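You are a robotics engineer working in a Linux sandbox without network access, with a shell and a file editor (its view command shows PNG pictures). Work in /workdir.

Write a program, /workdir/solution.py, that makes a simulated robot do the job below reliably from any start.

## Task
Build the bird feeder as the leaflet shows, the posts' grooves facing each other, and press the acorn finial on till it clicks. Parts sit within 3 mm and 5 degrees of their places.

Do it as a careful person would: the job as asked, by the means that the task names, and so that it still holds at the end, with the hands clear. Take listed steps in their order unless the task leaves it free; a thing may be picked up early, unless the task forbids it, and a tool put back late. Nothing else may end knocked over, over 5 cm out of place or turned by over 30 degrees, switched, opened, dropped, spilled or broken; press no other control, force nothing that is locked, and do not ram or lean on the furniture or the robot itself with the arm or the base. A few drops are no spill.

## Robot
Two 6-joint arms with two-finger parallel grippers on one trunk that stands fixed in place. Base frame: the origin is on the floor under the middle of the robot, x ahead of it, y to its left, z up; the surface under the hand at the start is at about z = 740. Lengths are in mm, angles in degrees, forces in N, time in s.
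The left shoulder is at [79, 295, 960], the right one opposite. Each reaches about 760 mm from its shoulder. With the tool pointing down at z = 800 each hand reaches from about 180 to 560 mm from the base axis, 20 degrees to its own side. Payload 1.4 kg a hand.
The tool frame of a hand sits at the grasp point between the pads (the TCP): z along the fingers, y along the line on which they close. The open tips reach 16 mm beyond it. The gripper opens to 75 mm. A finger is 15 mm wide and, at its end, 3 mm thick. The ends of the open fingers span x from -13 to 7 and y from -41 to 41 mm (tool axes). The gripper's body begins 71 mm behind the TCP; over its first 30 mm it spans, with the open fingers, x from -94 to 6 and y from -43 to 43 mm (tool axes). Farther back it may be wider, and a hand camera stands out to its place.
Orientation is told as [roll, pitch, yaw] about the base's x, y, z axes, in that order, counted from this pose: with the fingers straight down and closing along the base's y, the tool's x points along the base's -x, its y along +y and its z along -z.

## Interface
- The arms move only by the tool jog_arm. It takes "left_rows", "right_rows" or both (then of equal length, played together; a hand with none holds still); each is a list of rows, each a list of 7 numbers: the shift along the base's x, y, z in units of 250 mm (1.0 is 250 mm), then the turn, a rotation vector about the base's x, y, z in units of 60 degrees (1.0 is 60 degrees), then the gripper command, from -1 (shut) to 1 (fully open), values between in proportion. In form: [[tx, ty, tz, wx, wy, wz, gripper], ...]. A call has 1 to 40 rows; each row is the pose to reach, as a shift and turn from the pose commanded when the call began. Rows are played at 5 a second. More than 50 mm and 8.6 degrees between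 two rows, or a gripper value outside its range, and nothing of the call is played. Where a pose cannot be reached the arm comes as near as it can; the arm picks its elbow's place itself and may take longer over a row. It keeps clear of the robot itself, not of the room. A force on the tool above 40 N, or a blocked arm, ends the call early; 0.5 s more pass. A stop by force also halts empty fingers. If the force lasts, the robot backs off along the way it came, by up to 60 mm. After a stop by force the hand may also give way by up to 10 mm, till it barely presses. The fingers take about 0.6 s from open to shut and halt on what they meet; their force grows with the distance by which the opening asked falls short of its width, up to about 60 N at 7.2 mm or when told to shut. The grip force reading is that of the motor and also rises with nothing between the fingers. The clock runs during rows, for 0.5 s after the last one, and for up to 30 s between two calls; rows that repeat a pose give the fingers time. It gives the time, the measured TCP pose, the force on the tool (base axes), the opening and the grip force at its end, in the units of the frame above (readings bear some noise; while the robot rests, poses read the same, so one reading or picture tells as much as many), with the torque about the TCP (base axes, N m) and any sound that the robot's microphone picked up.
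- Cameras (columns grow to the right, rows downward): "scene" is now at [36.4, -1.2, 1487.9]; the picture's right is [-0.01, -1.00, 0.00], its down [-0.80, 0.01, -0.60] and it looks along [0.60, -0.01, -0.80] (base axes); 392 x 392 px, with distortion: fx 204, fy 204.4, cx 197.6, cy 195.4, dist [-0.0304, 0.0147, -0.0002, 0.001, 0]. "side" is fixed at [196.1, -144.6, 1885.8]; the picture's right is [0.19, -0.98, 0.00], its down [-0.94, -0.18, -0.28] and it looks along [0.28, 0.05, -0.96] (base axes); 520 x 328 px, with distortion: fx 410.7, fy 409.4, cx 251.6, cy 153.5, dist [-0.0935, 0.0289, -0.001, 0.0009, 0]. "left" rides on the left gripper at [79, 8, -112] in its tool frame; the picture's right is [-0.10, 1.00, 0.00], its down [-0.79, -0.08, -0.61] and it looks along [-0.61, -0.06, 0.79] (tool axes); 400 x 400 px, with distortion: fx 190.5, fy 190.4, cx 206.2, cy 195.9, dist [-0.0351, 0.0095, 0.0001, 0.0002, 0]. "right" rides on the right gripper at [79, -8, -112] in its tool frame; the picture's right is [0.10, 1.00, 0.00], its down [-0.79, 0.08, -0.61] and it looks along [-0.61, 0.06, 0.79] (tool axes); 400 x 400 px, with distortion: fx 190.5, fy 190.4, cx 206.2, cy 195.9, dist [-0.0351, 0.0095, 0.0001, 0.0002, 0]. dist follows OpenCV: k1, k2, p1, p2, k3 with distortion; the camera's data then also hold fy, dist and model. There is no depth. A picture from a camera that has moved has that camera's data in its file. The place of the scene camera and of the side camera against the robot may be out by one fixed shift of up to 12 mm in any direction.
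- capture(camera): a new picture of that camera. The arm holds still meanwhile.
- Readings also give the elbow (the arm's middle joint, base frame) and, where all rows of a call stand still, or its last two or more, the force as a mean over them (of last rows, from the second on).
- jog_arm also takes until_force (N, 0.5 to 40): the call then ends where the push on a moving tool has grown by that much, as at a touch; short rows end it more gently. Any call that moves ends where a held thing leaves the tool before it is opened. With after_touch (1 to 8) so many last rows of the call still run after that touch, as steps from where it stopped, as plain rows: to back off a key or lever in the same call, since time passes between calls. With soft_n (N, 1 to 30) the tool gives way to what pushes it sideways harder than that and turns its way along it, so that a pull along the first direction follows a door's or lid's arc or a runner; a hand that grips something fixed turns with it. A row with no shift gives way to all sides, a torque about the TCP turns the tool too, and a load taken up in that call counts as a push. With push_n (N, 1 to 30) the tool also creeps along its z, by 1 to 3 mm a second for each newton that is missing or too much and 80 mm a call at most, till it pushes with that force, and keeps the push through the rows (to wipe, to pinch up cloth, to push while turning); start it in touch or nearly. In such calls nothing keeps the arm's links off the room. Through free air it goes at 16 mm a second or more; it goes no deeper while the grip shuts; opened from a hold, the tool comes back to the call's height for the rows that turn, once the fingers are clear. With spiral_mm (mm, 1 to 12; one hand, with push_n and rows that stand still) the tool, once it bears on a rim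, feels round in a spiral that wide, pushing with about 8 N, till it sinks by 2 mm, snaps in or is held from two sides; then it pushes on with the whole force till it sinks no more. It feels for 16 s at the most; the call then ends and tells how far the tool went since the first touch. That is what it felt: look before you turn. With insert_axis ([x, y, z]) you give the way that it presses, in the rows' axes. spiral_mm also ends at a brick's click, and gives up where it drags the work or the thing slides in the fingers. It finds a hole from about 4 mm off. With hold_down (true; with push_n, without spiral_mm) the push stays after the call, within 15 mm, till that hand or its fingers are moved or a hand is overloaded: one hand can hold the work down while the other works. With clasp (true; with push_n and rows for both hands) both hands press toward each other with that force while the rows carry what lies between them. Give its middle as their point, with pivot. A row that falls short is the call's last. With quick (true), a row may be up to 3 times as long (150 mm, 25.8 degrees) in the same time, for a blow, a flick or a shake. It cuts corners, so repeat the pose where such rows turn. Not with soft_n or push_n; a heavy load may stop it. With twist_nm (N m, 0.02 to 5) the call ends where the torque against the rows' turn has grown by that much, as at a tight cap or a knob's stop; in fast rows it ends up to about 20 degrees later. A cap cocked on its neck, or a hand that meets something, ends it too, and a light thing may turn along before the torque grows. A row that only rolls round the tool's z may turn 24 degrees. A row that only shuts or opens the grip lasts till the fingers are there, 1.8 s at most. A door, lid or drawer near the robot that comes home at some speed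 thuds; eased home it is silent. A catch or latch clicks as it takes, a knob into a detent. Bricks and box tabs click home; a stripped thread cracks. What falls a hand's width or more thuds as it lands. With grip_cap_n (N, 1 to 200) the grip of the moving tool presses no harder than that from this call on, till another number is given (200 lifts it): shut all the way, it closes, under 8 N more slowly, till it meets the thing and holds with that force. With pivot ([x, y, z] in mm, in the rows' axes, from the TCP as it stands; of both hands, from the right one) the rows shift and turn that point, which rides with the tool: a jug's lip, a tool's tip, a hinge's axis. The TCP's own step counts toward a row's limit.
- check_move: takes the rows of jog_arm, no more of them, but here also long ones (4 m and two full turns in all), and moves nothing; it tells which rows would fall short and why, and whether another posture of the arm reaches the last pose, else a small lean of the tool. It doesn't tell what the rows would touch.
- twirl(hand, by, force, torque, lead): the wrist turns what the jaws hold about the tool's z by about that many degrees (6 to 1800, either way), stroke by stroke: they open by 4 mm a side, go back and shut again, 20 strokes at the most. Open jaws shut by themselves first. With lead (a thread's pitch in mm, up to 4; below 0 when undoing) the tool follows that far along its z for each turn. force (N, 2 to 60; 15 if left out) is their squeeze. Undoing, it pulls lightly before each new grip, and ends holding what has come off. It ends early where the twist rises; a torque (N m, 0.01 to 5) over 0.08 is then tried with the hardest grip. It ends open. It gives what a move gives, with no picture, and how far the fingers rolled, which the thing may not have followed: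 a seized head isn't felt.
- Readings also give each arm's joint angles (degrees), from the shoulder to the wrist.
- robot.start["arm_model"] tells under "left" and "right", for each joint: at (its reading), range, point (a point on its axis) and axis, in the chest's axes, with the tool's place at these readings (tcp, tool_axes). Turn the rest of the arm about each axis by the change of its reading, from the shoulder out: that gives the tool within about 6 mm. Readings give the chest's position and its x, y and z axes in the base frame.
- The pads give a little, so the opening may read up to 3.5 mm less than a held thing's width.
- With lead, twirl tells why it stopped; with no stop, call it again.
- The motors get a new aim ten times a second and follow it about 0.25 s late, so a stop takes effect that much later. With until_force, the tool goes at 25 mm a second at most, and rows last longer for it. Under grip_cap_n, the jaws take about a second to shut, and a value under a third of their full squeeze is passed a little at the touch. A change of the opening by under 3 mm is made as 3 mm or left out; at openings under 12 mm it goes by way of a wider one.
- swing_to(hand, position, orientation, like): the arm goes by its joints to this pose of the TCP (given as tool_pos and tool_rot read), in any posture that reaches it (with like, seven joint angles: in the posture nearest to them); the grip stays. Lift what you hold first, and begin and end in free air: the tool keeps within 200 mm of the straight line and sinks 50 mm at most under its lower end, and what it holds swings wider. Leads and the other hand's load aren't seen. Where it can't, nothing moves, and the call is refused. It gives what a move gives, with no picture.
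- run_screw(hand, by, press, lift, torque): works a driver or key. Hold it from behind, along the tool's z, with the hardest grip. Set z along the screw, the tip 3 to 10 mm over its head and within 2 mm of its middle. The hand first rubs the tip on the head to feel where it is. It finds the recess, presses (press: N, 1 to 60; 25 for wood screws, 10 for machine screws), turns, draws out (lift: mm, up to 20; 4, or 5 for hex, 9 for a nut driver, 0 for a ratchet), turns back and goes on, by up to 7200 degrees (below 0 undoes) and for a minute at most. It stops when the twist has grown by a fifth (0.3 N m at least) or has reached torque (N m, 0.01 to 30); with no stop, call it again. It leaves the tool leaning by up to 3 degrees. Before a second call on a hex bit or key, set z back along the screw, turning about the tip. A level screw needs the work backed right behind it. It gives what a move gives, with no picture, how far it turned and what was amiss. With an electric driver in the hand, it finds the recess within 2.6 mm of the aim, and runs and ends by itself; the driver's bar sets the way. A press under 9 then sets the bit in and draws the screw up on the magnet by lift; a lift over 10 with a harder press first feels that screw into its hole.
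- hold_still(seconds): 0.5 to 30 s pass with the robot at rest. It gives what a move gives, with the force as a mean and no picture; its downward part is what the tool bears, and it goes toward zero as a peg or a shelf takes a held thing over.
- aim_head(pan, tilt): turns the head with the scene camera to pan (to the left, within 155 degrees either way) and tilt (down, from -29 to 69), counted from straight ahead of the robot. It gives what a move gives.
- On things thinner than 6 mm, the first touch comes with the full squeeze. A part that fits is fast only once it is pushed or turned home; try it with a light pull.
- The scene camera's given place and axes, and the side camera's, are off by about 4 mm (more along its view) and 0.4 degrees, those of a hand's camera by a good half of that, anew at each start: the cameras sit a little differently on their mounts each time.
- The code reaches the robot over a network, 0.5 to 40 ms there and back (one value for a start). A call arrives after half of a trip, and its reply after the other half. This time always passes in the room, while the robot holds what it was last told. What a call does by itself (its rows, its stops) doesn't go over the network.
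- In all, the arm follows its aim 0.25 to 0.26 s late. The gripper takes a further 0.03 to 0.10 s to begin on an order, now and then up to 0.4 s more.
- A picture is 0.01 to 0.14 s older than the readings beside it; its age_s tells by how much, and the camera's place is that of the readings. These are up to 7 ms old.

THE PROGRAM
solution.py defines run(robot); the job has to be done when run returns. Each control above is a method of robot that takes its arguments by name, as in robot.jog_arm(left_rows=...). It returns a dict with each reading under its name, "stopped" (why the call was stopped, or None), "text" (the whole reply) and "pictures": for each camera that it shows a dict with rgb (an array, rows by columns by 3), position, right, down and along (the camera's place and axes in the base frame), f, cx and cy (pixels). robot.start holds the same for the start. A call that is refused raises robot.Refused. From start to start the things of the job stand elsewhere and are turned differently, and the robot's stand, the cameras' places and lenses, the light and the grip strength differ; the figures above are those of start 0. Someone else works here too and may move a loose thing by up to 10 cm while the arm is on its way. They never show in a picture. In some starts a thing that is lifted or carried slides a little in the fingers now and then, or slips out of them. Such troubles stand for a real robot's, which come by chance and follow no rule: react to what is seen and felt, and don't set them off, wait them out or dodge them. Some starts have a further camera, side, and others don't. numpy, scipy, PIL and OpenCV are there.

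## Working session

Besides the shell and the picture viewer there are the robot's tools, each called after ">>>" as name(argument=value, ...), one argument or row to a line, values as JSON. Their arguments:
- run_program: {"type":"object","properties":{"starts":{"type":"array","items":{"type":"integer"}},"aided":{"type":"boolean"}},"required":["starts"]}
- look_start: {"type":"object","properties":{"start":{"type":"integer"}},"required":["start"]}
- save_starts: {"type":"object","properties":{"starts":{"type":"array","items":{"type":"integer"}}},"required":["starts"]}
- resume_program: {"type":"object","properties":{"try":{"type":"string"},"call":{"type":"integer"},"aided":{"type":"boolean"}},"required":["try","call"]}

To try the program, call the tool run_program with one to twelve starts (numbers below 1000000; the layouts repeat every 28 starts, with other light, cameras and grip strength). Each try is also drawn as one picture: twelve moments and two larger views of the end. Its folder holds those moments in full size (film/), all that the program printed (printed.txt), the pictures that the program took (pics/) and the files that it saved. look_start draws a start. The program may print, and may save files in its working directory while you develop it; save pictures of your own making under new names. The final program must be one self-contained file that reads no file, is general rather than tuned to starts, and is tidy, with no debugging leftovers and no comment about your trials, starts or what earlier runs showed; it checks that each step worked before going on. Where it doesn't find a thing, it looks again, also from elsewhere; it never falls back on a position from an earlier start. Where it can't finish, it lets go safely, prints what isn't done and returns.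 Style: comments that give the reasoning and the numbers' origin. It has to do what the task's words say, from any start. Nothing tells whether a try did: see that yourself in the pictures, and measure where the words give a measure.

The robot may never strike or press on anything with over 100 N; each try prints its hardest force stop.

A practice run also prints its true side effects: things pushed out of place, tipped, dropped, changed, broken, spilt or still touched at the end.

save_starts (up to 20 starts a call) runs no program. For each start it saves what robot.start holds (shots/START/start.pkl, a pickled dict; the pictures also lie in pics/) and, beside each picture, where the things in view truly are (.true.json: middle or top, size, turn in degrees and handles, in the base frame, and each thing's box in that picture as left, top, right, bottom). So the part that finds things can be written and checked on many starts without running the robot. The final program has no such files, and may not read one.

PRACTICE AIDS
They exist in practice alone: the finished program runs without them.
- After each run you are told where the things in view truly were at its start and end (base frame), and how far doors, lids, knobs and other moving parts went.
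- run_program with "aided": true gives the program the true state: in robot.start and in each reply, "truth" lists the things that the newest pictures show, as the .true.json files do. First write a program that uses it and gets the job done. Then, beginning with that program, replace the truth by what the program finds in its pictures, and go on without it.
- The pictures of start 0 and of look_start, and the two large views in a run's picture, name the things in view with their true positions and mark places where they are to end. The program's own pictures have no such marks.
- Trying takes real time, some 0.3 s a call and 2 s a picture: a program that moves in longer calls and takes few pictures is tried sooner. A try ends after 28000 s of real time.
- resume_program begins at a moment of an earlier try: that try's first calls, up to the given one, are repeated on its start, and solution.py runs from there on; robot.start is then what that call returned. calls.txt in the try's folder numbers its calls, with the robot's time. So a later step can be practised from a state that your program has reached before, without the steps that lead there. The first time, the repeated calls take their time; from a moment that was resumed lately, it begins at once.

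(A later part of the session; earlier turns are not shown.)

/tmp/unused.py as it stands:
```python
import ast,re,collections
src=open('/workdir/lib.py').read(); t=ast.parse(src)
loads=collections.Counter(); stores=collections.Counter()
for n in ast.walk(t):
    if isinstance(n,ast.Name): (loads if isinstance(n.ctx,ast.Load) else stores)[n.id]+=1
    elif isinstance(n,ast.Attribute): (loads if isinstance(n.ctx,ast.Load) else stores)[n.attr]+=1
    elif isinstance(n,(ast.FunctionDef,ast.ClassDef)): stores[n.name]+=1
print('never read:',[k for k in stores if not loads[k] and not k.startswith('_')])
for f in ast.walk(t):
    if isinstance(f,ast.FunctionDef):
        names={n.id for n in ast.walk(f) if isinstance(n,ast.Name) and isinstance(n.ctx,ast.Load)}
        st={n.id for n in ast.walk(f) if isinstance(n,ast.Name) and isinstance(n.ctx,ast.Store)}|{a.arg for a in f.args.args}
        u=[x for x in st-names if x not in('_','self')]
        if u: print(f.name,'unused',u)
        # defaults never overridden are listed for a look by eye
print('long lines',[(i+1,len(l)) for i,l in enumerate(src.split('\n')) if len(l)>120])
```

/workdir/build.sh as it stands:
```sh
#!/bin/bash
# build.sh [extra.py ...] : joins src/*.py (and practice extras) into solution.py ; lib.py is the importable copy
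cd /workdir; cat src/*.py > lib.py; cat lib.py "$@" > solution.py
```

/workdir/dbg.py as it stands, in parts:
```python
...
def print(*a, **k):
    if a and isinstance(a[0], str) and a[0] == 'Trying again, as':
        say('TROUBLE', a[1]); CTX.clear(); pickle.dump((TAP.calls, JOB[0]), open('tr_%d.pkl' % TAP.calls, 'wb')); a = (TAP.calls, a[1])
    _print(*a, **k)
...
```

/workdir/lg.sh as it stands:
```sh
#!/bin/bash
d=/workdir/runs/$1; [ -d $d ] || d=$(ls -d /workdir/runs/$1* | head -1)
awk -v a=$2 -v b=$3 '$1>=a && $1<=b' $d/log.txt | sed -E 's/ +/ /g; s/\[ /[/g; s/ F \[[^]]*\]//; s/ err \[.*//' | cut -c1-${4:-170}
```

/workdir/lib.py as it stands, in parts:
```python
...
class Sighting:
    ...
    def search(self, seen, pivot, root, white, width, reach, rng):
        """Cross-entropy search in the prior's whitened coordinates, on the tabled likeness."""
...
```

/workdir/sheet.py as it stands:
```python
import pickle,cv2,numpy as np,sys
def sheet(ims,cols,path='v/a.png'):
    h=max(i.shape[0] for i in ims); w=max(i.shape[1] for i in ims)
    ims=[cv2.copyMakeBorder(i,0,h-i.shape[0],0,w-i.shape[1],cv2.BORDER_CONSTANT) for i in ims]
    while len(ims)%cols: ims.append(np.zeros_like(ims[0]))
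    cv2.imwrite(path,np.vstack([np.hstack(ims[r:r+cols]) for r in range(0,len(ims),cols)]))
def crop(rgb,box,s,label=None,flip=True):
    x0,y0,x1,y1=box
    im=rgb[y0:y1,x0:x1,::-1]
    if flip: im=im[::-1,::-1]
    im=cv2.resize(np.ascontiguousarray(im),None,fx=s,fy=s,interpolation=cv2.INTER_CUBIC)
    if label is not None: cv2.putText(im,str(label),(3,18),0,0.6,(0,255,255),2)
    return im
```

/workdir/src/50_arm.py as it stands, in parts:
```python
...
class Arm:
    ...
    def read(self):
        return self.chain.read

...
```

```bash
cd /workdir; ./lg.sh 056_start134 372 400 220; cat show.py | head -40; ls runs/056_start134
```

```text
 372 794.8 line r miss [0. 0.3 2.5] rel [0. 0. 0.] [0. 0. 0.] gap 73.9 
 373 794.8 confirm base True 2181/0.78/0.94/6 
 373 794.8 pic 101 base:623/0.84/4 post :161/1.00/1 roof:1187/0.77/13 panel:310/0.98/0 rel [0. 0. 0.] [0. 0. 0.] gap 73.9
 373 794.8 confirm cupola True 238/0.93/0.71/3 rel [-0.1 -0.4 -0.3] [0.3 0.4 -0. ] gap 73.9 doubt [0.2, 0.2, 0.2, 0.3, 0.3, 0.0]
 373 794.8 misfit 0.18 
 373 794.8 SEATED rel [-0.1 -0.4 -0.3] [0.3 0.4 -0. ] gap 73.9
 373 794.8 CHECKPOINT 12
 373 794.8 PICK acorn left tilt 63 [454.8 492.2 751.5]
 374 801.1 travel r [203.8 -509.9 1009.1] q [-54.4 6.7 90.8 82.3 -0. -0.7]
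 375 804.7 travel l [428.3 479.1 800.6] q [26.8 27.5 114.1 10.8 0.1 3.3]
 376 804.7 pic 102 panel:419/0.97/6 
 376 804.7 confirm acorn True 118/0.92/0.95/3 
 377 806.3 line l miss [2.1 -0.1 2.1] 
 378 806.3 pic 103 panel:282/0.93/1 
 378 806.3 confirm acorn True 143/0.92/0.90/4 
 379 807.7 line l miss [1.7 0. 1.8] 
 380 808.8 line l miss [0.7 -0.1 0.1] 
 381 810.3 grip 0 gap 21.4 
 382 812.0 line l miss [1.2 0.2 2.5] 
 382 812.0 SEAT acorn [489.7 -70.2 952.3]
 384 827.2 travel l [484.4 -73.1 1011.2] q [-59. 58.4 39.3 66.8 61.3 -104.1]
 385 827.2 confirm base True 239/0.95/0.91/4 
 385 827.2 pic 104 post :193/0.99/3 panel:259/0.97/1 roof:216/0.95/1 rel [-1.3 0.1 31. ] [-0.3 0.3 -0.3] gap 21.4
 385 827.2 confirm acorn True 79/0.96/1.00/10 rel [-4.6 -0.8 18.1] [0.5 -16.2 -0.1] gap 21.4 doubt [0.6, 0.4, 2.4, 0.8, 1.1, 1.0]
 385 827.2 SECOND LOOK
 386 833.7 travel r [357.7 -284.4 1016.3] q [-28.1 -5.2 120. 56.3 77.1 78. ]
 387 833.7 confirm base True 1097/0.88/0.95/6 
 387 833.7 pic 105 panel:204/0.96/3 roof:578/0.90/3 rel [-4.2 -0.6 18. ] [0.4 -16.2 -0. ] gap 21.4
 387 833.7 confirm acorn None 0/0.00/0.00/0 rel [-4.2 -0.6 18. ] [0.4 -16.2 -0. ] gap 21.4 doubt [0.7, 0.5, 2.4, 0.8, 1.1, 1.0]
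 388 835.4 travel r [359.8 -285.4 1016.7] q [-27.8 -5.1 120. 55.2 76.7 76.8]
 389 835.4 confirm base True 1129/0.91/0.94/3 
 389 835.4 pic 106 panel:301/0.88/1 roof:582/0.90/1 rel [-4.1 -0.7 18.1] [0.4 -16.2 -0.1] gap 21.4
 389 835.4 confirm acorn None 0/0.00/0.00/0 rel [-4.1 -0.7 18.1] [0.4 -16.2 -0.1] gap 21.4 doubt [0.7, 0.5, 2.4, 0.8, 1.1, 1.1]
 390 838.1 line l miss [0.8 -1.2 1.4] rel [0.5 -1.5 22.4] [0. -0.4 0.1] gap 21.4 
 391 838.1 confirm base True 55/0.97/0.97/2 
 391 838.1 pic 107 panel:189/1.00/1 post :204/0.99/0 rel [0.4 -1. 22. ] [-0.1 -0.2 -0. ] gap 21.4
 391 838.1 confirm acorn True 71/0.95/0.80/0 rel [0.7 -0.9 22.7] [-0. -0. -0.1] gap 21.4 doubt [0.6, 0.4, 0.6, 0.5, 0.8, 1.1]
 392 841.1 stroke True corner [0.1 -1.2 -12.4] rel [0.1 -1.2 -2.4] [-0.9 -0.4 -0.1] gap 21.4
 392 841.1 ENTER acorn True [0. 0.]
 393 842.6 stroke True corner [-0. -1.4 -12.4] rel [-0. -1.4 -2.4] [-0.7 -0.2 -0. ] gap 21.4
 393 842.6 LOWER acorn True
 394 844.1 !! None ['heard: thud, thud']
 394 844.1 grip 42.0 gap 41.6 rel [0. 0. 0.] [0. 0. 0.] gap 41.6
 395 847.6 !! None ['heard: thud, thud, thud']
 395 847.6 line l miss [0.9 0.3 2.6] rel [0. 0. 0.] [0. 0. 0.] gap 41.6 
 396 847.6 confirm base True 543/0.72/0.73/0 
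 396 847.6 pic 108 panel:212/1.00/0 post :179/0.98/1 roof:268/0.79/6 rel [0. 0. 0.] [0. 0. 0.] gap 41.6
 396 847.6 confirm acorn False 113/0.33/0.00/4 rel [0. 0. 0.] [0. 0. 0.] gap 41.6 doubt [0.3, 0.3, 0.5, 1.0, 1.0, 0.0]
 397 853.6 travel r [203.4 -511. 1008.9] q [-54.5 7.1 90.5 82.6 -0.1 -0.5]
 398 861.6 travel l [442.2 -40.7 1054.6] q [-42.6 22.3 68.8 41. 1. 2.2]
 399 861.6 confirm base True 999/0.84/0.83/5 
 399 861.6 pic 109 roof:692/0.94/10 cupol:197/0.88/3 rel [0. 0. 0.] [0. 0. 0.] gap 41.6
 399 861.6 confirm acorn False 112/0.16/0.03/8 rel [0. 0. 0.] [0. 0. 0.] gap 41.6 doubt [0.3, 0.3, 0.5, 1.0, 1.0, 0.0]
 400 865.6 travel l [499.2 21.8 1017.8] q [-15.6 41.4 58. 56.1 -74.8 -67. ]
"""show.py RUN n n n ... [-s scale] [-b x0,y0,x1,y1] [-r]: sheet of the program's pictures with the fitted edges"""
import sys,pickle,glob,cv2,numpy as np
from sheet import sheet
a=sys.argv[1:]; run=glob.glob('runs/%s*'%a.pop(0))[0]; s=1.5; box=(60,20,340,260); raw=False; cols=None
def opt(f):
    if f in a: i=a.index(f); v=a[i+1]; del a[i:i+2]; return v
s=float(opt('-s') or s); b=opt('-b'); box=tuple(map(int,b.split(','))) if b else box; cols=opt('-c')
if '-r' in a: a.remove('-r'); raw=True
S=pickle.load(open(run+'/shots.pkl','rb')); ims=[]
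ns=[n for x in a for n in (range(int(x.split('-')[0]),int(x.split('-')[1])+1) if '-' in x else [int(x)])]
for n in ns:
    if n>=len(S): break
    call,(cam,p),pts=S[n]
    im=cv2.resize(np.ascontiguousarray(p['rgb'][...,::-1]),None,fx=s,fy=s,interpolation=cv2.INTER_CUBIC)
    for P,seen in ([] if raw else pts):
        for q in ((P+.5)*s-.5).round().astype(int): cv2.circle(im,tuple(q),0 if s<2.5 else 1,(0,255,255) if seen else (255,0,255),-1)
    bx=box if cam!='scene' or b else (60,70,340,310)
    im=im[int(bx[1]*s):int(bx[3]*s),int(bx[0]*s):int(bx[2]*s)]
    if cam!='scene': im=np.ascontiguousarray(im[::-1,::-1])
    cv2.putText(im,'%d %s c%d'%(n,cam[0],call),(3,14),0,0.5,(0,255,0),1); ims.append(im)
sheet(ims,int(cols or max(1,min(len(ims),1700//ims[0].shape[1]))))
calls.pkl
calls.txt
ck_00.key
ck_00.pkl
ck_01.key
ck_01.pkl
ck_02.key
ck_02.pkl
ck_03.key
ck_03.pkl
ck_04.key
ck_04.pkl
ck_05.key
ck_05.pkl
ck_06.key
ck_06.pkl
ck_07.key
ck_07.pkl
ck_08.key
ck_08.pkl
ck_09.key
ck_09.pkl
ck_10.key
ck_10.pkl
ck_11.key
ck_11.pkl
ck_12.key
ck_12.pkl
film
film.png
log.txt
moves.pkl
pics
printed.txt
shots.pkl
solution.py
tr_350.pkl
tr_401.pkl
tr_448.pkl
tr_493.pkl
tr_53.pkl
tr_539.pkl
tr_586.pkl
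tr_631.pkl
tr_677.pkl
tr_723.pkl
tr_769.pkl
tr_815.pkl
tr_860.pkl
tr_905.pkl
```

```bash
cd /workdir; ./build.sh; python3 /tmp/unused.py; python3 show.py 056_start134 103-108 -s 2.2 -b 80,40,330,280 -c 3
```

```text
never read: ['run']
long lines []
```

View /workdir/v/a.png

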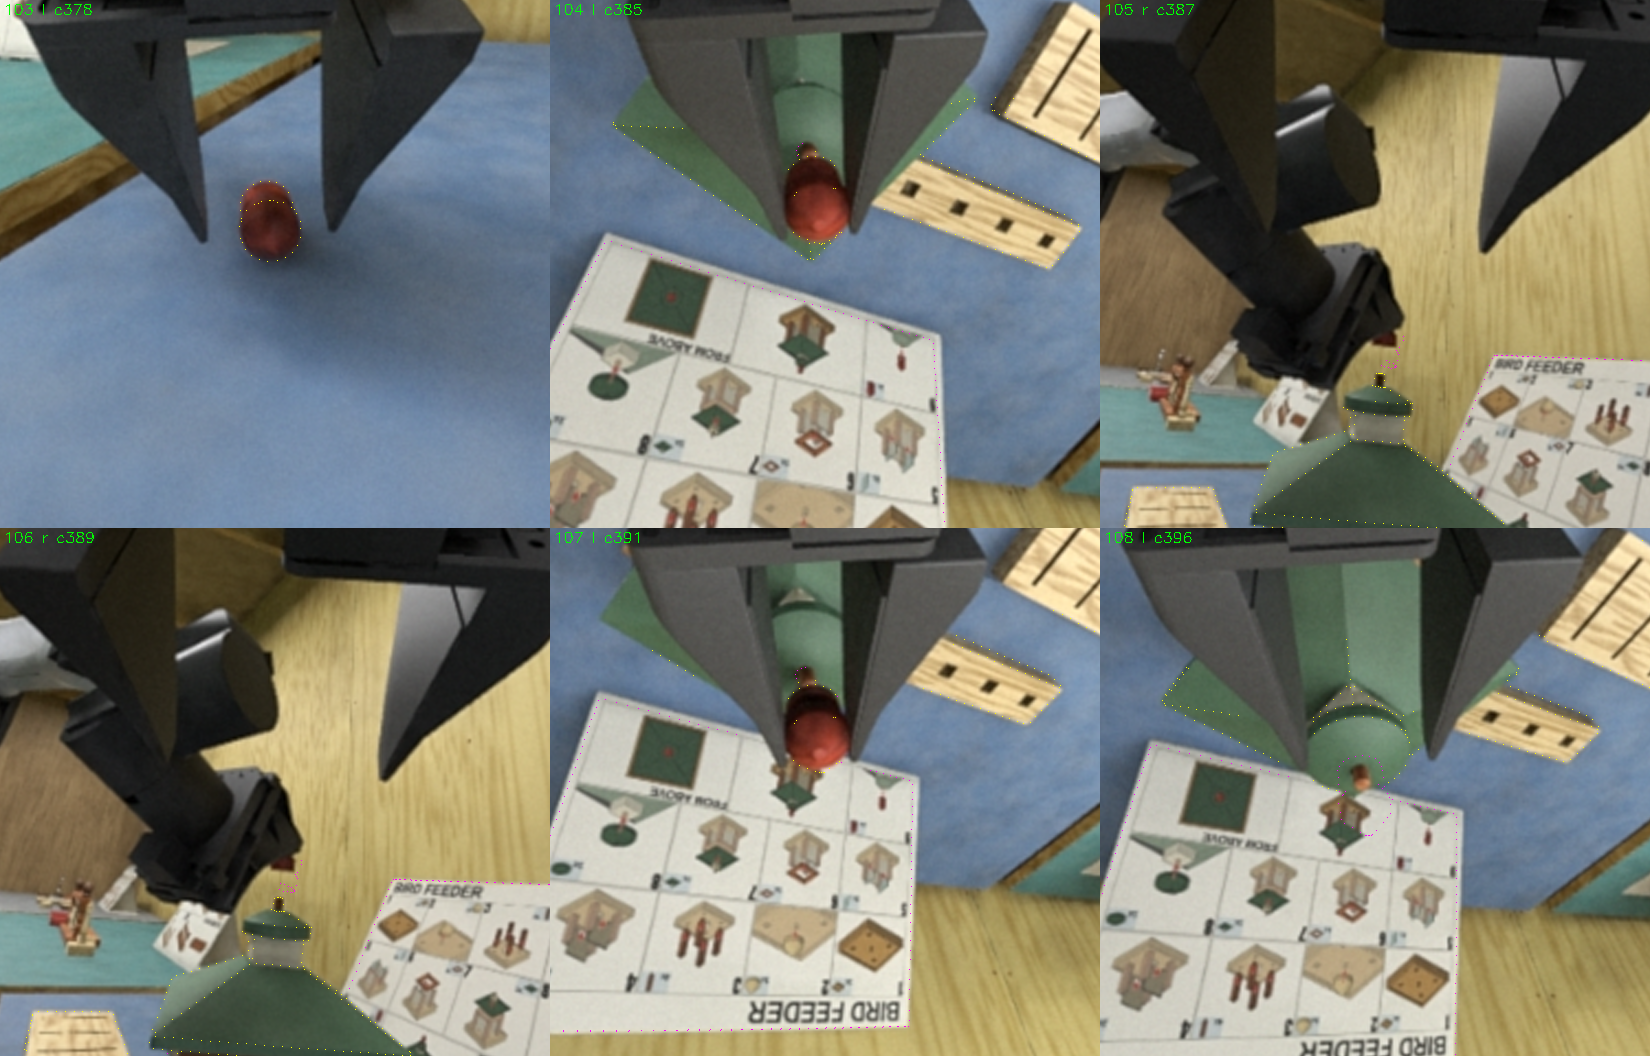

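```bash
cd /workdir; cat > /tmp/acs.py <<'E'
import glob,re
for f in sorted(glob.glob('runs/0[3-5]*/log.txt')):
    L=open(f).read().split('\n')
    for i,l in enumerate(L):
        m=re.search(r'SEAT acorn \[(.*?)\]',l)
        if not m or float(m.group(1).split()[2])<900: continue
        tilt=[re.search(r'tilt (\d+)',x).group(1) for x in L[max(0,i-40):i] if 'PICK acorn' in x][-1:]
        out=[];prev=None;second=False
        for x in L[i+1:i+200]:
            if 'SECOND LOOK' in x: out.append('|')
            if 'SHIFTED acorn' in x: out.append('SH')
            r=re.search(r'rel \[(.*?)\] \[(.*?)\]',x)
            if 'confirm acorn' in x and r:
                v=[float(a) for a in r.group(1).split()]; w=[float(a) for a in r.group(2).split()]
                t=x.split('confirm acorn')[1].split()
                out.append('%s%s(%.0f,%.0f°)'%(t[0][0],t[1].split('/')[0], v[2]-(prev[2] if prev else v[2]), max(abs(a-b) for a,b in zip(w,pw)) if prev else 0))
            if r: prev=[float(a) for a in r.group(1).split()]; pw=[float(a) for a in r.group(2).split()]
            if 'ENTER' in x: out.append('E'+x.split()[4][0])
            if 'LOWER' in x: out.append('z=%.1f'%prev[2]); 
            if 'thud' in x: out.append('THUD')
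            if 'grip ' in x and 'gap' in x: out.append('open')
            if 'misfit' in x or 'TROUBLE' in x: out.append(x[12:40].strip()); break
        print(f.split('/')[1][:3],f.split('/')[1][9:],*tilt,' '.join(out)[:170])
E
python3 /tmp/acs.py
```

```text
030 134 43 T81(-8,8°) | T47(-1,0°) T81(0,0°) EF EF EF | N31(0,0°) T43(-0,0°) T81(0,0°) EF EF EF | N31(0,0°) T43(-0,0°) T81(0,0°) EF EF EF | T43(-0,0°) T81(0,0°) EF EF EF TROUBLE the
030 134 T71(1,10°) | N25(0,0°) T31(0,0°) T75(-0,0°) EF EF EF TROUBLE the left arm cannot
031 134 43 T117(10,10°) | N0(0,0°) N0(0,0°) T112(-8,9°) ET z=1.4 open T120(1,1°) misfit 0.26
032 140 58 THUD TROUBLE the acorn is not whe
032 140 63 T109(0,1°) | T47(0,0°) T108(0,0°) T108(0,0°) z=-5.7 open T120(-5,2°) TROUBLE forced jam of the ac
032 140 58 T108(-0,0°) | T46(-0,0°) T108(0,0°) EF ET z=0.5 open T118(1,0°) misfit 0.45
032 141 38 T79(-4,4°) | N20(0,0°) N20(0,0°) T79(-0,0°) T79(0,0°) | N18(0,0°) N18(0,0°) T79(0,0°) ET z=0.4 open T112(0,0°) misfit 0.15
032 141 38 T79(0,0°) | N18(0,0°) N18(0,0°) T79(0,0°) ET z=0.4 open T112(0,0°) misfit 0.15
032 142 48 T83(-0,0°) | T35(-1,0°) T82(-0,0°) T82(0,0°) | T35(-0,0°) T82(0,0°) EF EF ET z=1.3 open T114(0,0°) misfit 0.11
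032 142 48 T82(0,0°) | T35(-0,0°) T82(0,0°) EF EF ET z=1.3 open T114(0,0°) misfit 0.11
032 143 83 T151(-0,0°) | T52(0,0°) T152(0,0°) T152(0,0°) z=-6.1 open T146(-4,3°) TROUBLE forced jam of the ac
032 143 58 T109(0,0°) | T59(-0,1°) T108(0,0°) EF EF EF | T78(-0,0°) T108(0,0°) ET z=0.9 open T117(1,0°) misfit 0.45
033 144 48 T84(0,1°) | T25(0,0°) T85(0,0°) EF ET z=1.6 open T118(0,0°) misfit 0.21
033 145 63 T108(0,1°) | T79(0,1°) T108(0,0°) ET z=1.1 open T117(1,1°) misfit 0.48
033 146 78 T154(-0,1°) | T60(0,0°) T154(0,0°) ET z=0.8 open T138(1,4°) misfit 0.73
033 147 73 T140(-1,0°) | T61(0,0°) T140(-0,0°) EF EF ET z=0.4 open T132(1,1°) misfit 0.45
033 148 58 T109(1,0°) | T59(0,0°) T108(0,0°) ET z=1.2 open T119(1,0°) misfit 0.47
033 149 58 T109(1,1°) | T50(-0,1°) T110(0,0°) ET z=0.8 open T119(1,0°) misfit 0.44
033 150 78 T137(5,5°) | T61(-3,4°) T150(0,1°) EF EF EF | T67(0,0°) T150(0,0°) EF ET z=0.9 open T133(0,3°) misfit 0.60
033 151 58 T111(-0,2°) | T61(-0,1°) T114(0,0°) ET z=0.4 open T120(1,1°) misfit 0.44
033 152 78 T150(0,0°) | T78(-0,0°) T150(0,0°) ET z=1.1 open T135(0,4°) misfit 0.70
033 153 73 T141(-1,0°) | T47(-0,0°) T141(0,0°) EF ET z=1.2 open T133(1,1°) misfit 0.46
033 155 63 T115(-0,1°) | T81(0,1°) T112(0,0°) EF EF ET z=1.0 open T120(2,1°) misfit 0.52
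034 154 93 T151(-0,0°) | T67(0,0°) T151(0,0°) ET z=0.4 open T111(0,3°) misfit 0.55
035 156 78 T146(0,0°) | T59(-0,0°) T146(0,0°) EF ET z=0.5 open T130(0,4°) misfit 0.70
035 157 68 T143(0,1°) | T58(-0,0°) T144(0,0°) ET z=0.1 open T122(2,0°) misfit 0.67
035 158 63 T109(0,1°) | T46(-0,0°) T109(0,0°) ET z=0.9 open T118(1,0°) misfit 0.44
035 159 68 TROUBLE the acorn is not whe
035 159 43 T75(-1,1°) | N25(0,0°) N25(0,0°) T75(-0,0°) EF ET z=-0.5 open T112(-0,0°) misfit 0.11
035 160 63 T115(0,1°) | T64(0,2°) T109(0,0°) ET z=0.9 open T118(1,0°) misfit 0.49
035 161 63 T107(-0,1°) | T79(-0,0°) T107(0,0°) EF ET z=0.9 open T115(1,0°) misfit 0.43
035 162 58 T110(1,1°) | T80(0,1°) T110(0,0°) EF EF ET z=0.9 open T120(1,0°) misfit 0.41
035 163 43 T78(-0,1°) | N0(0,0°) N0(0,0°) T78(0,0°) ET z=1.1 open T117(-0,0°) misfit 0.09
035 165 78 T149(0,0°) | T57(0,0°) T149(0,0°) ET z=0.0 open T137(1,4°) misfit 0.81 RECOVER
035 166 63 T107(0,1°) | T79(0,1°) T107(0,0°) EF EF EF | T79(-0,0°) T107(0,0°) EF EF EF | T79(-0,0°) T107(0,0°) ET z=1.1 open T117(1,0°) misfit 0.44
035 167 93 T163(0,3°) | T58(0,0°) T163(0,0°) EF ET z=0.7 open T114(1,0°) misfit 0.50
039 168 63 T113(0,0°) | T61(-0,1°) T113(0,0°) ET z=0.9 open T119(1,0°) misfit 0.39
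039 169 38 T65(-1,0°) | N21(0,0°) N21(0,0°) T67(-1,0°) ET z=-0.0 open T110(0,0°) misfit 0.08
039 170 48 T80(-0,0°) | T37(-1,0°) T79(0,0°) EF ET z=1.1 open T115(0,0°) misfit 0.10
039 171 83 T151(-1,0°) | T49(0,0°) T152(0,0°) ET z=1.1 open T128(0,3°) misfit 0.58
039 172 48 T77(6,5°) | N23(0,0°) N23(0,0°) T80(-0,0°) ET z=4.7 T80(-0,0°) | T36(-4,2°) T75(0,0°) ET z=1.0 open T114(0,1°) misfit 0.17
039 172 T80(-0,0°) | T36(-4,2°) T75(0,0°) ET z=1.0 open T114(0,1°) misfit 0.17
039 173 58 T105(0,0°) | T58(0,1°) T104(0,0°) ET z=1.2 open T115(1,0°) misfit 0.42
039 174 78 T147(-0,0°) | T63(-0,0°) T147(0,0°) ET z=1.1 open T137(1,4°) misfit 0.69
039 175 73 T147(-0,0°) | T58(-0,0°) T147(0,0°) ET z=0.6 open T141(1,1°) misfit 0.45
039 176 63 T108(0,0°) | T78(-0,0°) T108(0,0°) EF EF EF | T60(-0,0°) T108(0,0°) EF EF EF | T78(-1,0°) T107(0,0°) EF EF EF | T77(-0,0°) T107(0,0°) EF EF EF T104(0,0°) z=-4.6 open T118
039 176 58 T109(0,1°) | T81(0,0°) T109(0,0°) EF ET z=0.9 open T118(2,0°) misfit 0.50
039 177 58 T109(0,1°) | T46(0,1°) T109(-0,0°) EF EF ET z=0.6 open T122(1,0°) misfit 0.44
039 179 63 T108(0,1°) | T76(0,0°) T108(0,0°) ET z=1.5 open T119(2,1°) misfit 0.57
045 1010 48 T83(-0,1°) | T34(-2,0°) T83(0,0°) ET z=0.1 open T117(-0,1°) misfit 0.16
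045 1022 93 T142(-0,1°) | T84(-0,0°) T143(0,0°) EF ET z=0.3 open T114(0,2°) misfit 0.50
045 1024 78 T146(-0,0°) | T82(-0,0°) T146(0,0°) ET z=0.5 open T132(1,4°) misfit 0.74
045 1025 63 T109(0,1°) | T82(0,1°) T109(0,0°) EF ET z=0.5 open T118(2,1°) misfit 0.50
045 1032 63 T108(1,1°) | T38(-0,0°) T108(0,0°) ET z=1.1 open T119(1,0°) misfit 0.44
045 1036 63 T107(-0,1°) | T75(-0,0°) T107(0,0°) EF EF EF | T79(-0,0°) T107(0,0°) ET z=0.9 open T118(1,0°) misfit 0.40
045 1047 63 T111(0,0°) | T62(-0,0°) T111(0,0°) EF ET z=1.2 open T123(1,0°) misfit 0.47
045 1051 63 T108(-0,1°) | T77(0,1°) T108(0,0°) EF ET z=0.8 open T119(1,1°) misfit 0.45
045 1054 63 T111(0,0°) | T58(-0,1°) T112(0,0°) EF EF ET z=0.9 open T122(1,0°) misfit 0.45
045 1083 68 T82(0,0°) | N0(0,0°) N0(0,0°) T82(0,0°) EF ET z=1.7 open T118(1,1°) misfit 0.24
045 1089 73 T140(0,0°) | T61(0,0°) T140(-0,0°) EF EF EF | T77(-0,0°) T140(0,0°) EF ET z=0.1 open T132(1,0°) misfit 0.48
045 178 78 T147(-0,0°) | T67(0,0°) T147(-0,0°) ET z=1.0 open T136(1,4°) misfit 0.71
046 179 63 T108(0,1°) | T79(0,0°) T108(0,0°) EF EF EF | T79(-1,0°) T108(0,0°) EF EF EF | T80(-1,0°) T108(0,0°) EF EF EF | T60(-1,5°) T141(0,2°) ET z=-0.3 open T120(2,1°) misfit 0.56
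047 176 58 T109(-0,0°) | T56(-0,1°) T109(0,0°) EF EF EF | T56(-0,0°) T109(0,0°) EF EF EF | T81(-0,0°) T109(0,0°) ET z=0.6 open T118(1,0°) misfit 0.47
048 179 63 TROUBLE the acorn is not whe
048 179 48 T83(-0,2°) | T83(0,0°) | T83(0,0°) ET z=-1.5 open T116(-0,0°) misfit 0.09
049 176 58 T108(0,0°) | T81(-0,0°) T108(0,0°) | T64(-0,6°) T103(0,1°) EF ET z=0.3 open T117(2,1°) misfit 0.52
050 180 78 T143(0,0°) | T80(0,0°) T143(0,0°) ET z=0.9 open T132(1,4°) misfit 0.77
050 181 73 T143(-1,1°) | T47(0,0°) T142(0,0°) EF ET z=0.8 open T135(1,1°) misfit 0.50
050 182 93 T157(-0,1°) | T67(0,0°) T157(-0,0°) ET z=0.8 open T118(0,3°) misfit 0.59
050 183 58 T112(0,1°) | T43(0,0°) T111(0,0°) ET z=0.6 open T121(1,1°) misfit 0.50
050 184 78 T144(0,1°) | T61(-0,0°) T144(0,0°) ET z=0.4 open T129(1,4°) misfit 0.78
050 185 63 T107(-0,0°) | T81(-0,1°) T106(0,0°) EF ET z=0.6 open T117(1,0°) misfit 0.46
050 186 63 T109(0,0°) | T47(0,5°) T109(0,4°) ET z=0.4 open T116(1,0°) misfit 0.41
050 187 68 T87(0,0°) | N0(0,0°) N0(0,0°) T87(0,0°) ET z=0.3 open T122(1,0°) misfit 0.31
050 188 63 T108(-0,0°) | T48(0,1°) T109(0,0°) ET z=1.0 open T119(1,0°) misfit 0.48
050 189 63 T112(-0,1°) | T77(-0,0°) T118(0,0°) ET z=0.9 open T121(1,0°) misfit 0.43
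050 190 63 T109(0,1°) | T59(0,0°) T109(0,0°) ET z=0.8 open T119(1,0°) misfit 0.39
050 191 43 T79(-1,1°) | N0(0,0°) N0(0,0°) T79(-0,0°) ET z=-0.6 open T111(-0,1°) misfit 0.13
052 194 63 T110(-0,1°) | T65(0,1°) T109(0,0°) ET z=0.9 open T121(1,1°) misfit 0.49
052 197 38 T75(-13,4°) | N21(0,0°) N21(0,0°) T75(0,0°) ET z=-1.3 THUD open F97(0,0°) F106(0,0°) F108(0,0°) TROUBLE the acorn is not whe
052 201 73 T143(-0,2°) | T57(0,0°) T143(0,0°) ET z=0.7 open T139(2,1°) misfit 0.53
053 197 63 T112(-0,1°) | T61(0,1°) T110(0,0°) ET z=0.6 open T121(2,1°) misfit 0.50
056 134 63 T79(-13,16°) | N0(0,0°) N0(0,0°) T71(1,0°) ET z=-2.4 THUD open THUD F113(0,0°) F112(0,0°) F103(0,0°) TROUBLE the acorn is not whe
056 141 38 T58(-0,0°) | T23(-4,2°) T57(-0,1°) ET z=-2.0 open T110(0,1°) misfit 0.14
056 141 30 T87(0,0°) | T52(-0,0°) T87(0,0°) ET z=0.9 open T122(1,1°) misfit 0.42
056 159 68 T77(0,0°) | N0(0,0°) N0(0,0°) T77(0,0°) ET z=1.6 open T115(1,1°) misfit 0.31
056 159 30 T87(0,0°) | T36(-0,0°) T87(0,0°) ET z=1.0 open T118(1,0°) misfit 0.38
056 169 38 T66(-0,1°) | T21(-1,0°) T71(0,0°) ET z=1.2 open T112(0,0°) misfit 0.14
056 169 30 T91(0,0°) | T37(-0,0°) T91(0,0°) ET z=0.5 open T125(1,1°) misfit 0.42
056 172 48 T82(0,0°) | T23(-0,0°) T82(0,0°) EF EF EF | T34(-1,0°) T82(0,0°) ET z=0.8 open T119(0,1°) misfit 0.17
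056 172 30 T91(0,1°) | T52(-0,0°) T92(0,0°) ET z=1.2 open T124(1,0°) misfit 0.35
056 191 43 T76(-0,1°) | N0(0,0°) N0(0,0°) T76(0,0°) ET z=1.3 open T112(-0,1°) misfit 0.20
056 191 30 T91(1,1°) | T36(-0,0°) T91(0,0°) ET z=1.0 open T122(1,1°) misfit 0.36
056 197 38 T57(-0,0°) | T21(-1,0°) T57(0,0°) EF ET z=1.0 open T107(-0,0°) misfit 0.17
056 197 30 T92(1,0°) | T36(0,0°) T92(-0,0°) ET z=1.5 open T126(1,1°) misfit 0.42
056 201 63 T112(-0,1°) | T76(-0,0°) T111(0,0°) ET z=0.8 open T120(1,0°) misfit 0.51
056 201 30 T97(1,1°) | T40(0,0°) T95(0,0°) ET z=0.3 open T118(1,0°) misfit 0.36
```

```bash
cd /workdir; sed -n '/^class Outline/,/^class Search/p' src/30_picture.py
```

```text
class Outline:
    """Points on the visible edges of some rigidly joined shapes, as one picture should show them."""

    def __init__(self, picture, camera, members, others, balls=None, spacing=3.0):
        self.picture, self.camera = picture, camera
        eye, to_camera = camera[:3, 3], inverse(camera)
        # A shape's own edges lie on its skin, so it hides only what is a little under that.
        bodies = [(shape, pose, -0.35) for shape, pose in members] + others
        columns = []
        for shape, pose in members:
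            ends = carry(pose, shape.edges(carry(inverse(pose), eye)))
            ends = ends[carry(to_camera, ends)[..., 2].min(1) > 15]
            pixels = picture.project(carry(to_camera, ends))
            length = np.linalg.norm(pixels[:, 1] - pixels[:, 0], axis=1)
            count = np.clip(np.round(length / spacing), 1, 40).astype(int) * (length > 0.3)
            edge = np.repeat(np.arange(len(ends)), count)
            share = (np.arange(len(edge)) - np.repeat(np.cumsum(count) - count, count) + 0.5) / count[edge]
            way = ends[edge, 1] - ends[edge, 0]
            points = ends[edge, 0] + way * share[:, None]
            keep = picture.contains(picture.project(carry(to_camera, points))) & (points[:, 2] > TABLE - 2)
            keep[keep] = unhidden(eye, points[keep], bodies, balls)
            points, way, edge = points[keep], way[keep], edge[keep]
            if not len(points):
                continue
            pixels = picture.project(carry(to_camera, points))
            along = picture.project(carry(to_camera, points + way * 0.01)) - pixels
            normal = along[:, ::-1] * (-1, 1) / np.linalg.norm(along, axis=1)[:, None]
            # Which colour of this shape, if any, lies just to either side of the edge.
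            sides = []
            for sign in (-1, 1):
                far = carry(inverse(pose) @ camera, picture.rays(pixels + sign * 0.6 * normal) * 3000)
                entries = shape.entries(carry(inverse(pose), eye), far)
                sides.append(np.where(np.isinf(entries.min(1)), "", np.array(shape.colours)[entries.argmin(1)]))
            stands_for = np.minimum(length[edge] / count[edge], 6.0)
            columns.append((points, pixels, normal, np.stack(sides, 1), stands_for, np.bincount(edge)[edge]))
        self.length = 0.0
        if columns:
            self.points, self.pixels, self.normal, self.sides, self.span, self.fellows = (
                np.concatenate(column) for column in zip(*columns))
            self.length = self.span.sum()
            local = carry(to_camera, self.points)
            self.scale = picture.focal[0] / local[:, 2]
            slant = -(self.normal * local[:, :2]).sum(1) / local[:, 2]
            self.pull = np.column_stack([self.normal, slant]) * self.scale[:, None] @ camera[:3, :3].T

    def slopes(self, pivot):
        """Pixels that each edge point moves across its edge per mm and degree of a nudge about pivot."""
        return np.hstack([self.pull, np.cross(self.points - pivot, self.pull) * RAD])

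    def scan(self, reach, step):
        """Across each edge point: offsets, edge strength, and the own colour's fit on either side."""
        gap = max(1, round(1.0 / step))
        count = int(reach / step) + 2 * gap
        offsets = np.arange(-count, count + 1) * step
        across = self.pixels[:, None] + self.normal[:, None] * offsets[None, :, None]
        along = (self.normal[:, ::-1] * (1, -1))[:, None] * np.minimum(self.span / 3, 1.2)[:, None, None]
        light = sum(Picture.read(self.picture.light, across + k * along, cv2.INTER_CUBIC) for k in (-1, 0, 1)) / 3
        change = np.linalg.norm(light[:, 3 * gap:-gap] - light[:, gap:-3 * gap], axis=2)
        level = np.linalg.norm(light[:, 3 * gap:-gap] + light[:, gap:-3 * gap], axis=2) / 2
        own = np.where(self.sides[:, 0] != "", self.sides[:, 0], self.sides[:, 1])
        fits = np.zeros((2,) + change.shape, np.float32)
        for side, window in enumerate((slice(0, -4 * gap), slice(4 * gap, None))):
            wanted = np.where(self.sides[:, side] != "", self.sides[:, side], own)
            for colour in set(wanted) - {""}:
                rows = wanted == colour
                fits[side, rows] = Picture.read(self.picture.match(colour), across[rows][:, window])
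        inside = (self.sides != "").T[:, :, None]
        contrast = change / (level + 0.03)
        return offsets[2 * gap:-2 * gap], change, contrast, (fits * inside).max(0), (fits * ~inside).max(0)

    def likeness(self, reach):
        """Table of how much each offset looks like this edge, for searching."""
        offsets, _, contrast, inner, outer = self.scan(reach, 1.0)
        rim = (self.sides == "").any(1)[:, None]
        edge = np.minimum(contrast / 0.45, 1) * (0.25 + 0.75 * inner)
        table = 0.6 * edge + 0.5 * rim * (inner - outer) + 0.15 * inner
        return offsets, (table * self.span[:, None]).astype(np.float32)

    def nearest_edges(self, reach):
        """Offset of the best edge near each point, its error in px (inf: none), and the colour's fit."""
        offsets, change, contrast, inner, _ = self.scan(reach.max() + 0.5, STEP)
        peak = np.zeros(change.shape, bool)
        peak[:, 1:-1] = (change[:, 1:-1] > change[:, :-2]) & (change[:, 1:-1] >= change[:, 2:])
        worth = peak * np.minimum(contrast, 0.7) * (0.3 + 0.7 * inner) * np.exp(-1.2 * (offsets / reach[:, None]) ** 2)
        worth[np.abs(offsets) > reach[:, None] + 0.3] = 0
        rows, best = np.arange(len(change)), np.clip(worth.argmax(1), 1, len(offsets) - 2)
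        before, at, after = (change[rows, best + k] for k in (-1, 0, 1))
        offset = offsets[best] + STEP * np.clip((before - after) / (2 * (before - 2 * at + after) - 1e-9), -1, 1)
        strength = contrast[rows, best]
        error = np.where((worth[rows, best] > 0) & (strength > 0.1), np.hypot(0.18, 0.07 / (strength + 1e-3)), np.inf)
        return offset, error, inner[:, len(offsets) // 2]


class Sighting:
    """Result of fitting shapes to a picture: a nudge about pivot, and what the edges say about it."""

    def __init__(self, picture, camera, members, others, balls, pivot, spread, rng):
        self.step, self.length = np.zeros(6), 0.0
        self.edge_share = self.colour_share = self.score = self.surprise = 0.0
        self.information, self.evidence = np.zeros((6, 6)), np.zeros(6)
        self.slopes = None   # of the nudge, per state of the filter
        # Shade and blur may swell or shrink the small acorn's whole outline by some 0.7 px, which would pass for
        # 10 mm of distance. And the fingers may leave no more than 20 px of it in sight.
        swell_doubt, self.shortest = (0.7, 15) if members[0][0].radius < 25 else (1e-3, 25)

        def outline(spacing):
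            moved = nudge(self.step, pivot)
            return Outline(picture, camera, [(shape, moved @ pose) for shape, pose in members], others, balls, spacing)

        values, vectors = np.linalg.eigh(spread)
        root = vectors * np.sqrt(np.maximum(values, 1e-10))
        prior = np.linalg.inv(root @ root.T)
        seen = outline(3.0)
        self.expected = seen.length
        if seen.length < 15:
            return
        doubt = np.linalg.norm(seen.slopes(pivot) @ root, axis=1)
        if np.percentile(doubt, 80) > 0.9:
            white, width = np.zeros(6), np.eye(6) * 1.2
            for reach in (3 * doubt.max() + 2, doubt.max() + 3):
                white, width = self.search(seen, pivot + self.step[:3], root, white, width, min(reach, 45), rng)
                self.step = root @ white
                seen = outline(3.0)
                if seen.length < 15:
                    return
        for widest in (2.5, 1.8, 1.2):
            reach = np.clip(2.5 * np.linalg.norm(seen.slopes(pivot) @ root, axis=1) + 0.8, 1.2, widest)
            offset, error, colour = seen.nearest_edges(reach)
            slopes = seen.slopes(pivot + self.step[:3])
            # Points of one edge share a bias (bevel, shade) of about 0.15 px and 0.1 mm: it must not average out.
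            weight = 1 / (error ** 2 * 3 / seen.span + seen.fellows * (0.15 ** 2 + (0.1 * seen.scale) ** 2))
            outward, rest = (seen.sides == "") @ (-1, 1), offset
            for _ in range(6):
                trust = weight / (1 + (rest / (0.45 * widest)) ** 2) ** 2
                # Least squares for the nudge, with the swell solved for and left out.
                swelling = trust * outward / (trust @ outward ** 2 + swell_doubt ** -2)
                weighted = slopes.T * trust - np.outer(slopes.T @ (trust * outward), swelling)
                self.information, self.evidence = weighted @ slopes, weighted @ (offset + slopes @ self.step)
                change = np.linalg.solve(self.information + prior, self.evidence) - self.step
                rest = offset - slopes @ change
                rest -= swelling @ rest * outward
            self.step = self.step + change
            hit = np.isfinite(error) & (np.abs(rest) < 0.7)
            self.length = seen.length
            # Lines within the outline may well be too faint or too close together to show.
            self.edge_share = np.average(hit, weights=seen.span * np.where(hit | (seen.sides == "").any(1), 1, 0.4))
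            self.colour_share = np.average(colour, weights=seen.span)
            self.score = (seen.span * (hit * (0.5 + 0.5 * colour) - 0.35)).sum()
            if widest > 1.2:
                seen = outline(3.0)
                if seen.length < 15:
                    break
        self.surprise = float(self.step @ prior @ self.step)

    def edged(self, share):
        """Whether this share of the edges is there; a surprise of 45 is past all chance for six unknowns."""
        return self.length > self.shortest and self.edge_share > share and self.surprise < 45

    @property
    def good(self):
        return self.edged(0.55) and self.colour_share > 0.4

    def search(self, seen, pivot, root, white, width, reach, rng):
        """Cross-entropy search in the prior's whitened coordinates, on the tabled likeness."""
        offsets, table = seen.likeness(reach)
        rows = np.arange(0, len(table), len(table) // 300 + 1)
        slopes, start = seen.slopes(pivot)[rows] @ root, white
        for _ in range(4):
            tries = white + rng.standard_normal((700, 6)) @ width.T
            columns = np.clip(np.rint((tries - start) @ slopes.T - offsets[0]), 0, len(offsets) - 1).astype(int)
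            score = table[rows, columns].sum(1) / seen.span[rows].sum() - 0.005 * (tries ** 2).sum(1)
            best = tries[np.argsort(-score)[:24]]
            white = best[:8].mean(0)
            width = np.linalg.cholesky(np.cov(best.T) + 1e-3 * np.eye(6))
        return white, width * 1.5


def silhouette(picture, camera, members, zoom, border):
    """The members painted far to near, as a colour number per pixel (0: none), and the patch's corner."""
    local = np.concatenate([carry(inverse(camera) @ pose, shape.corners) for shape, pose in members])
    if local[:, 2].min() < 30:
        return None, None
    pixels = (picture.project(local) + 0.5) * zoom - 0.5
    corner = np.floor(pixels.min(0)).astype(int) - border
    patch = np.zeros(np.ceil(pixels.max(0)).astype(int)[::-1] - corner[::-1] + border + 1, np.uint8)
    fine = ((pixels - corner) * 16).round().astype(np.int32)
    counts = np.array([len(hull) for shape, _ in members for hull in shape.hulls])
    starts, colours = np.cumsum(counts) - counts, [colour for shape, _ in members for colour in shape.colours]
    for k in np.argsort(-np.linalg.norm(np.add.reduceat(local, starts), axis=1) / counts):
        outline = cv2.convexHull(fine[starts[k]:starts[k] + counts[k]])
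        cv2.fillConvexPoly(patch, outline, PAINTS.index(colours[k]) + 1, shift=4)
    return patch, corner


class Search:
```

```bash
cd /workdir; cat replay.py; cat t_off.py; python3 show.py 056_start134 104 107 -s 9 -b 175,145,245,225 -c 2
```

```text
"""replay.py RUN CK UPTO : feed logged replies to the current code (valid till decisions diverge)"""
import sys, pickle, os, glob
run, ck, upto = sys.argv[1], sys.argv[2], int(sys.argv[3])
d = '/workdir/runs/' + run
os.makedirs('/tmp/rp', exist_ok=True); os.chdir('/tmp/rp')
g = {'__name__': '__main__'}
exec(open('/workdir/solution.py').read().replace("if isinstance(_v, type) and _v.__module__ == __name__", "if isinstance(_v, type) and _v.__module__ == '__main__'"), g)
calls = pickle.load(open(d + '/calls.pkl', 'rb')); shots = {c: s for c, s, _ in pickle.load(open(d + '/shots.pkl', 'rb'))}
class Stop(BaseException): pass
class R:
    Refused = ValueError
    start = {'t': 5}
    def __getattr__(s, name):
        def call(**k):
            i = g['TAP'].calls
            if i >= upto: raise Stop
            n, kk, r = calls[i]
            if n != name: print('diverged at', i, name, n); raise Stop
            r = dict(r)
            if name == 'capture': r['pictures'] = dict([shots[i + 1]])
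            return r
        return call
g['TAP'] = g['Tap'](R())
job = g['restore'](d + '/ck_%s.pkl' % ck)
try: job.build()
except Stop: pass
g['OUT'].flush(); print(open('log.txt').read())
"""offline access to a pickled job: from t_off import *; w = load(path)"""
import sys, types, pickle, subprocess, glob
import numpy as np
src = ''.join(open(f).read() for f in sorted(glob.glob('/workdir/src/*.py')))
m = types.ModuleType('solmod'); sys.modules['solmod'] = m
exec(compile(src, 'lib.py', 'exec'), m.__dict__)
open('/workdir/lib.py','w').write(src)
class Tap: pass
m.Tap = Tap; Tap.__module__ = 'solmod'
globals().update({k: v for k, v in m.__dict__.items() if not k.startswith('__')})
np.set_printoptions(precision=1, suppress=True, linewidth=200)
def load(path): return pickle.load(open(path, 'rb'))[1]
```

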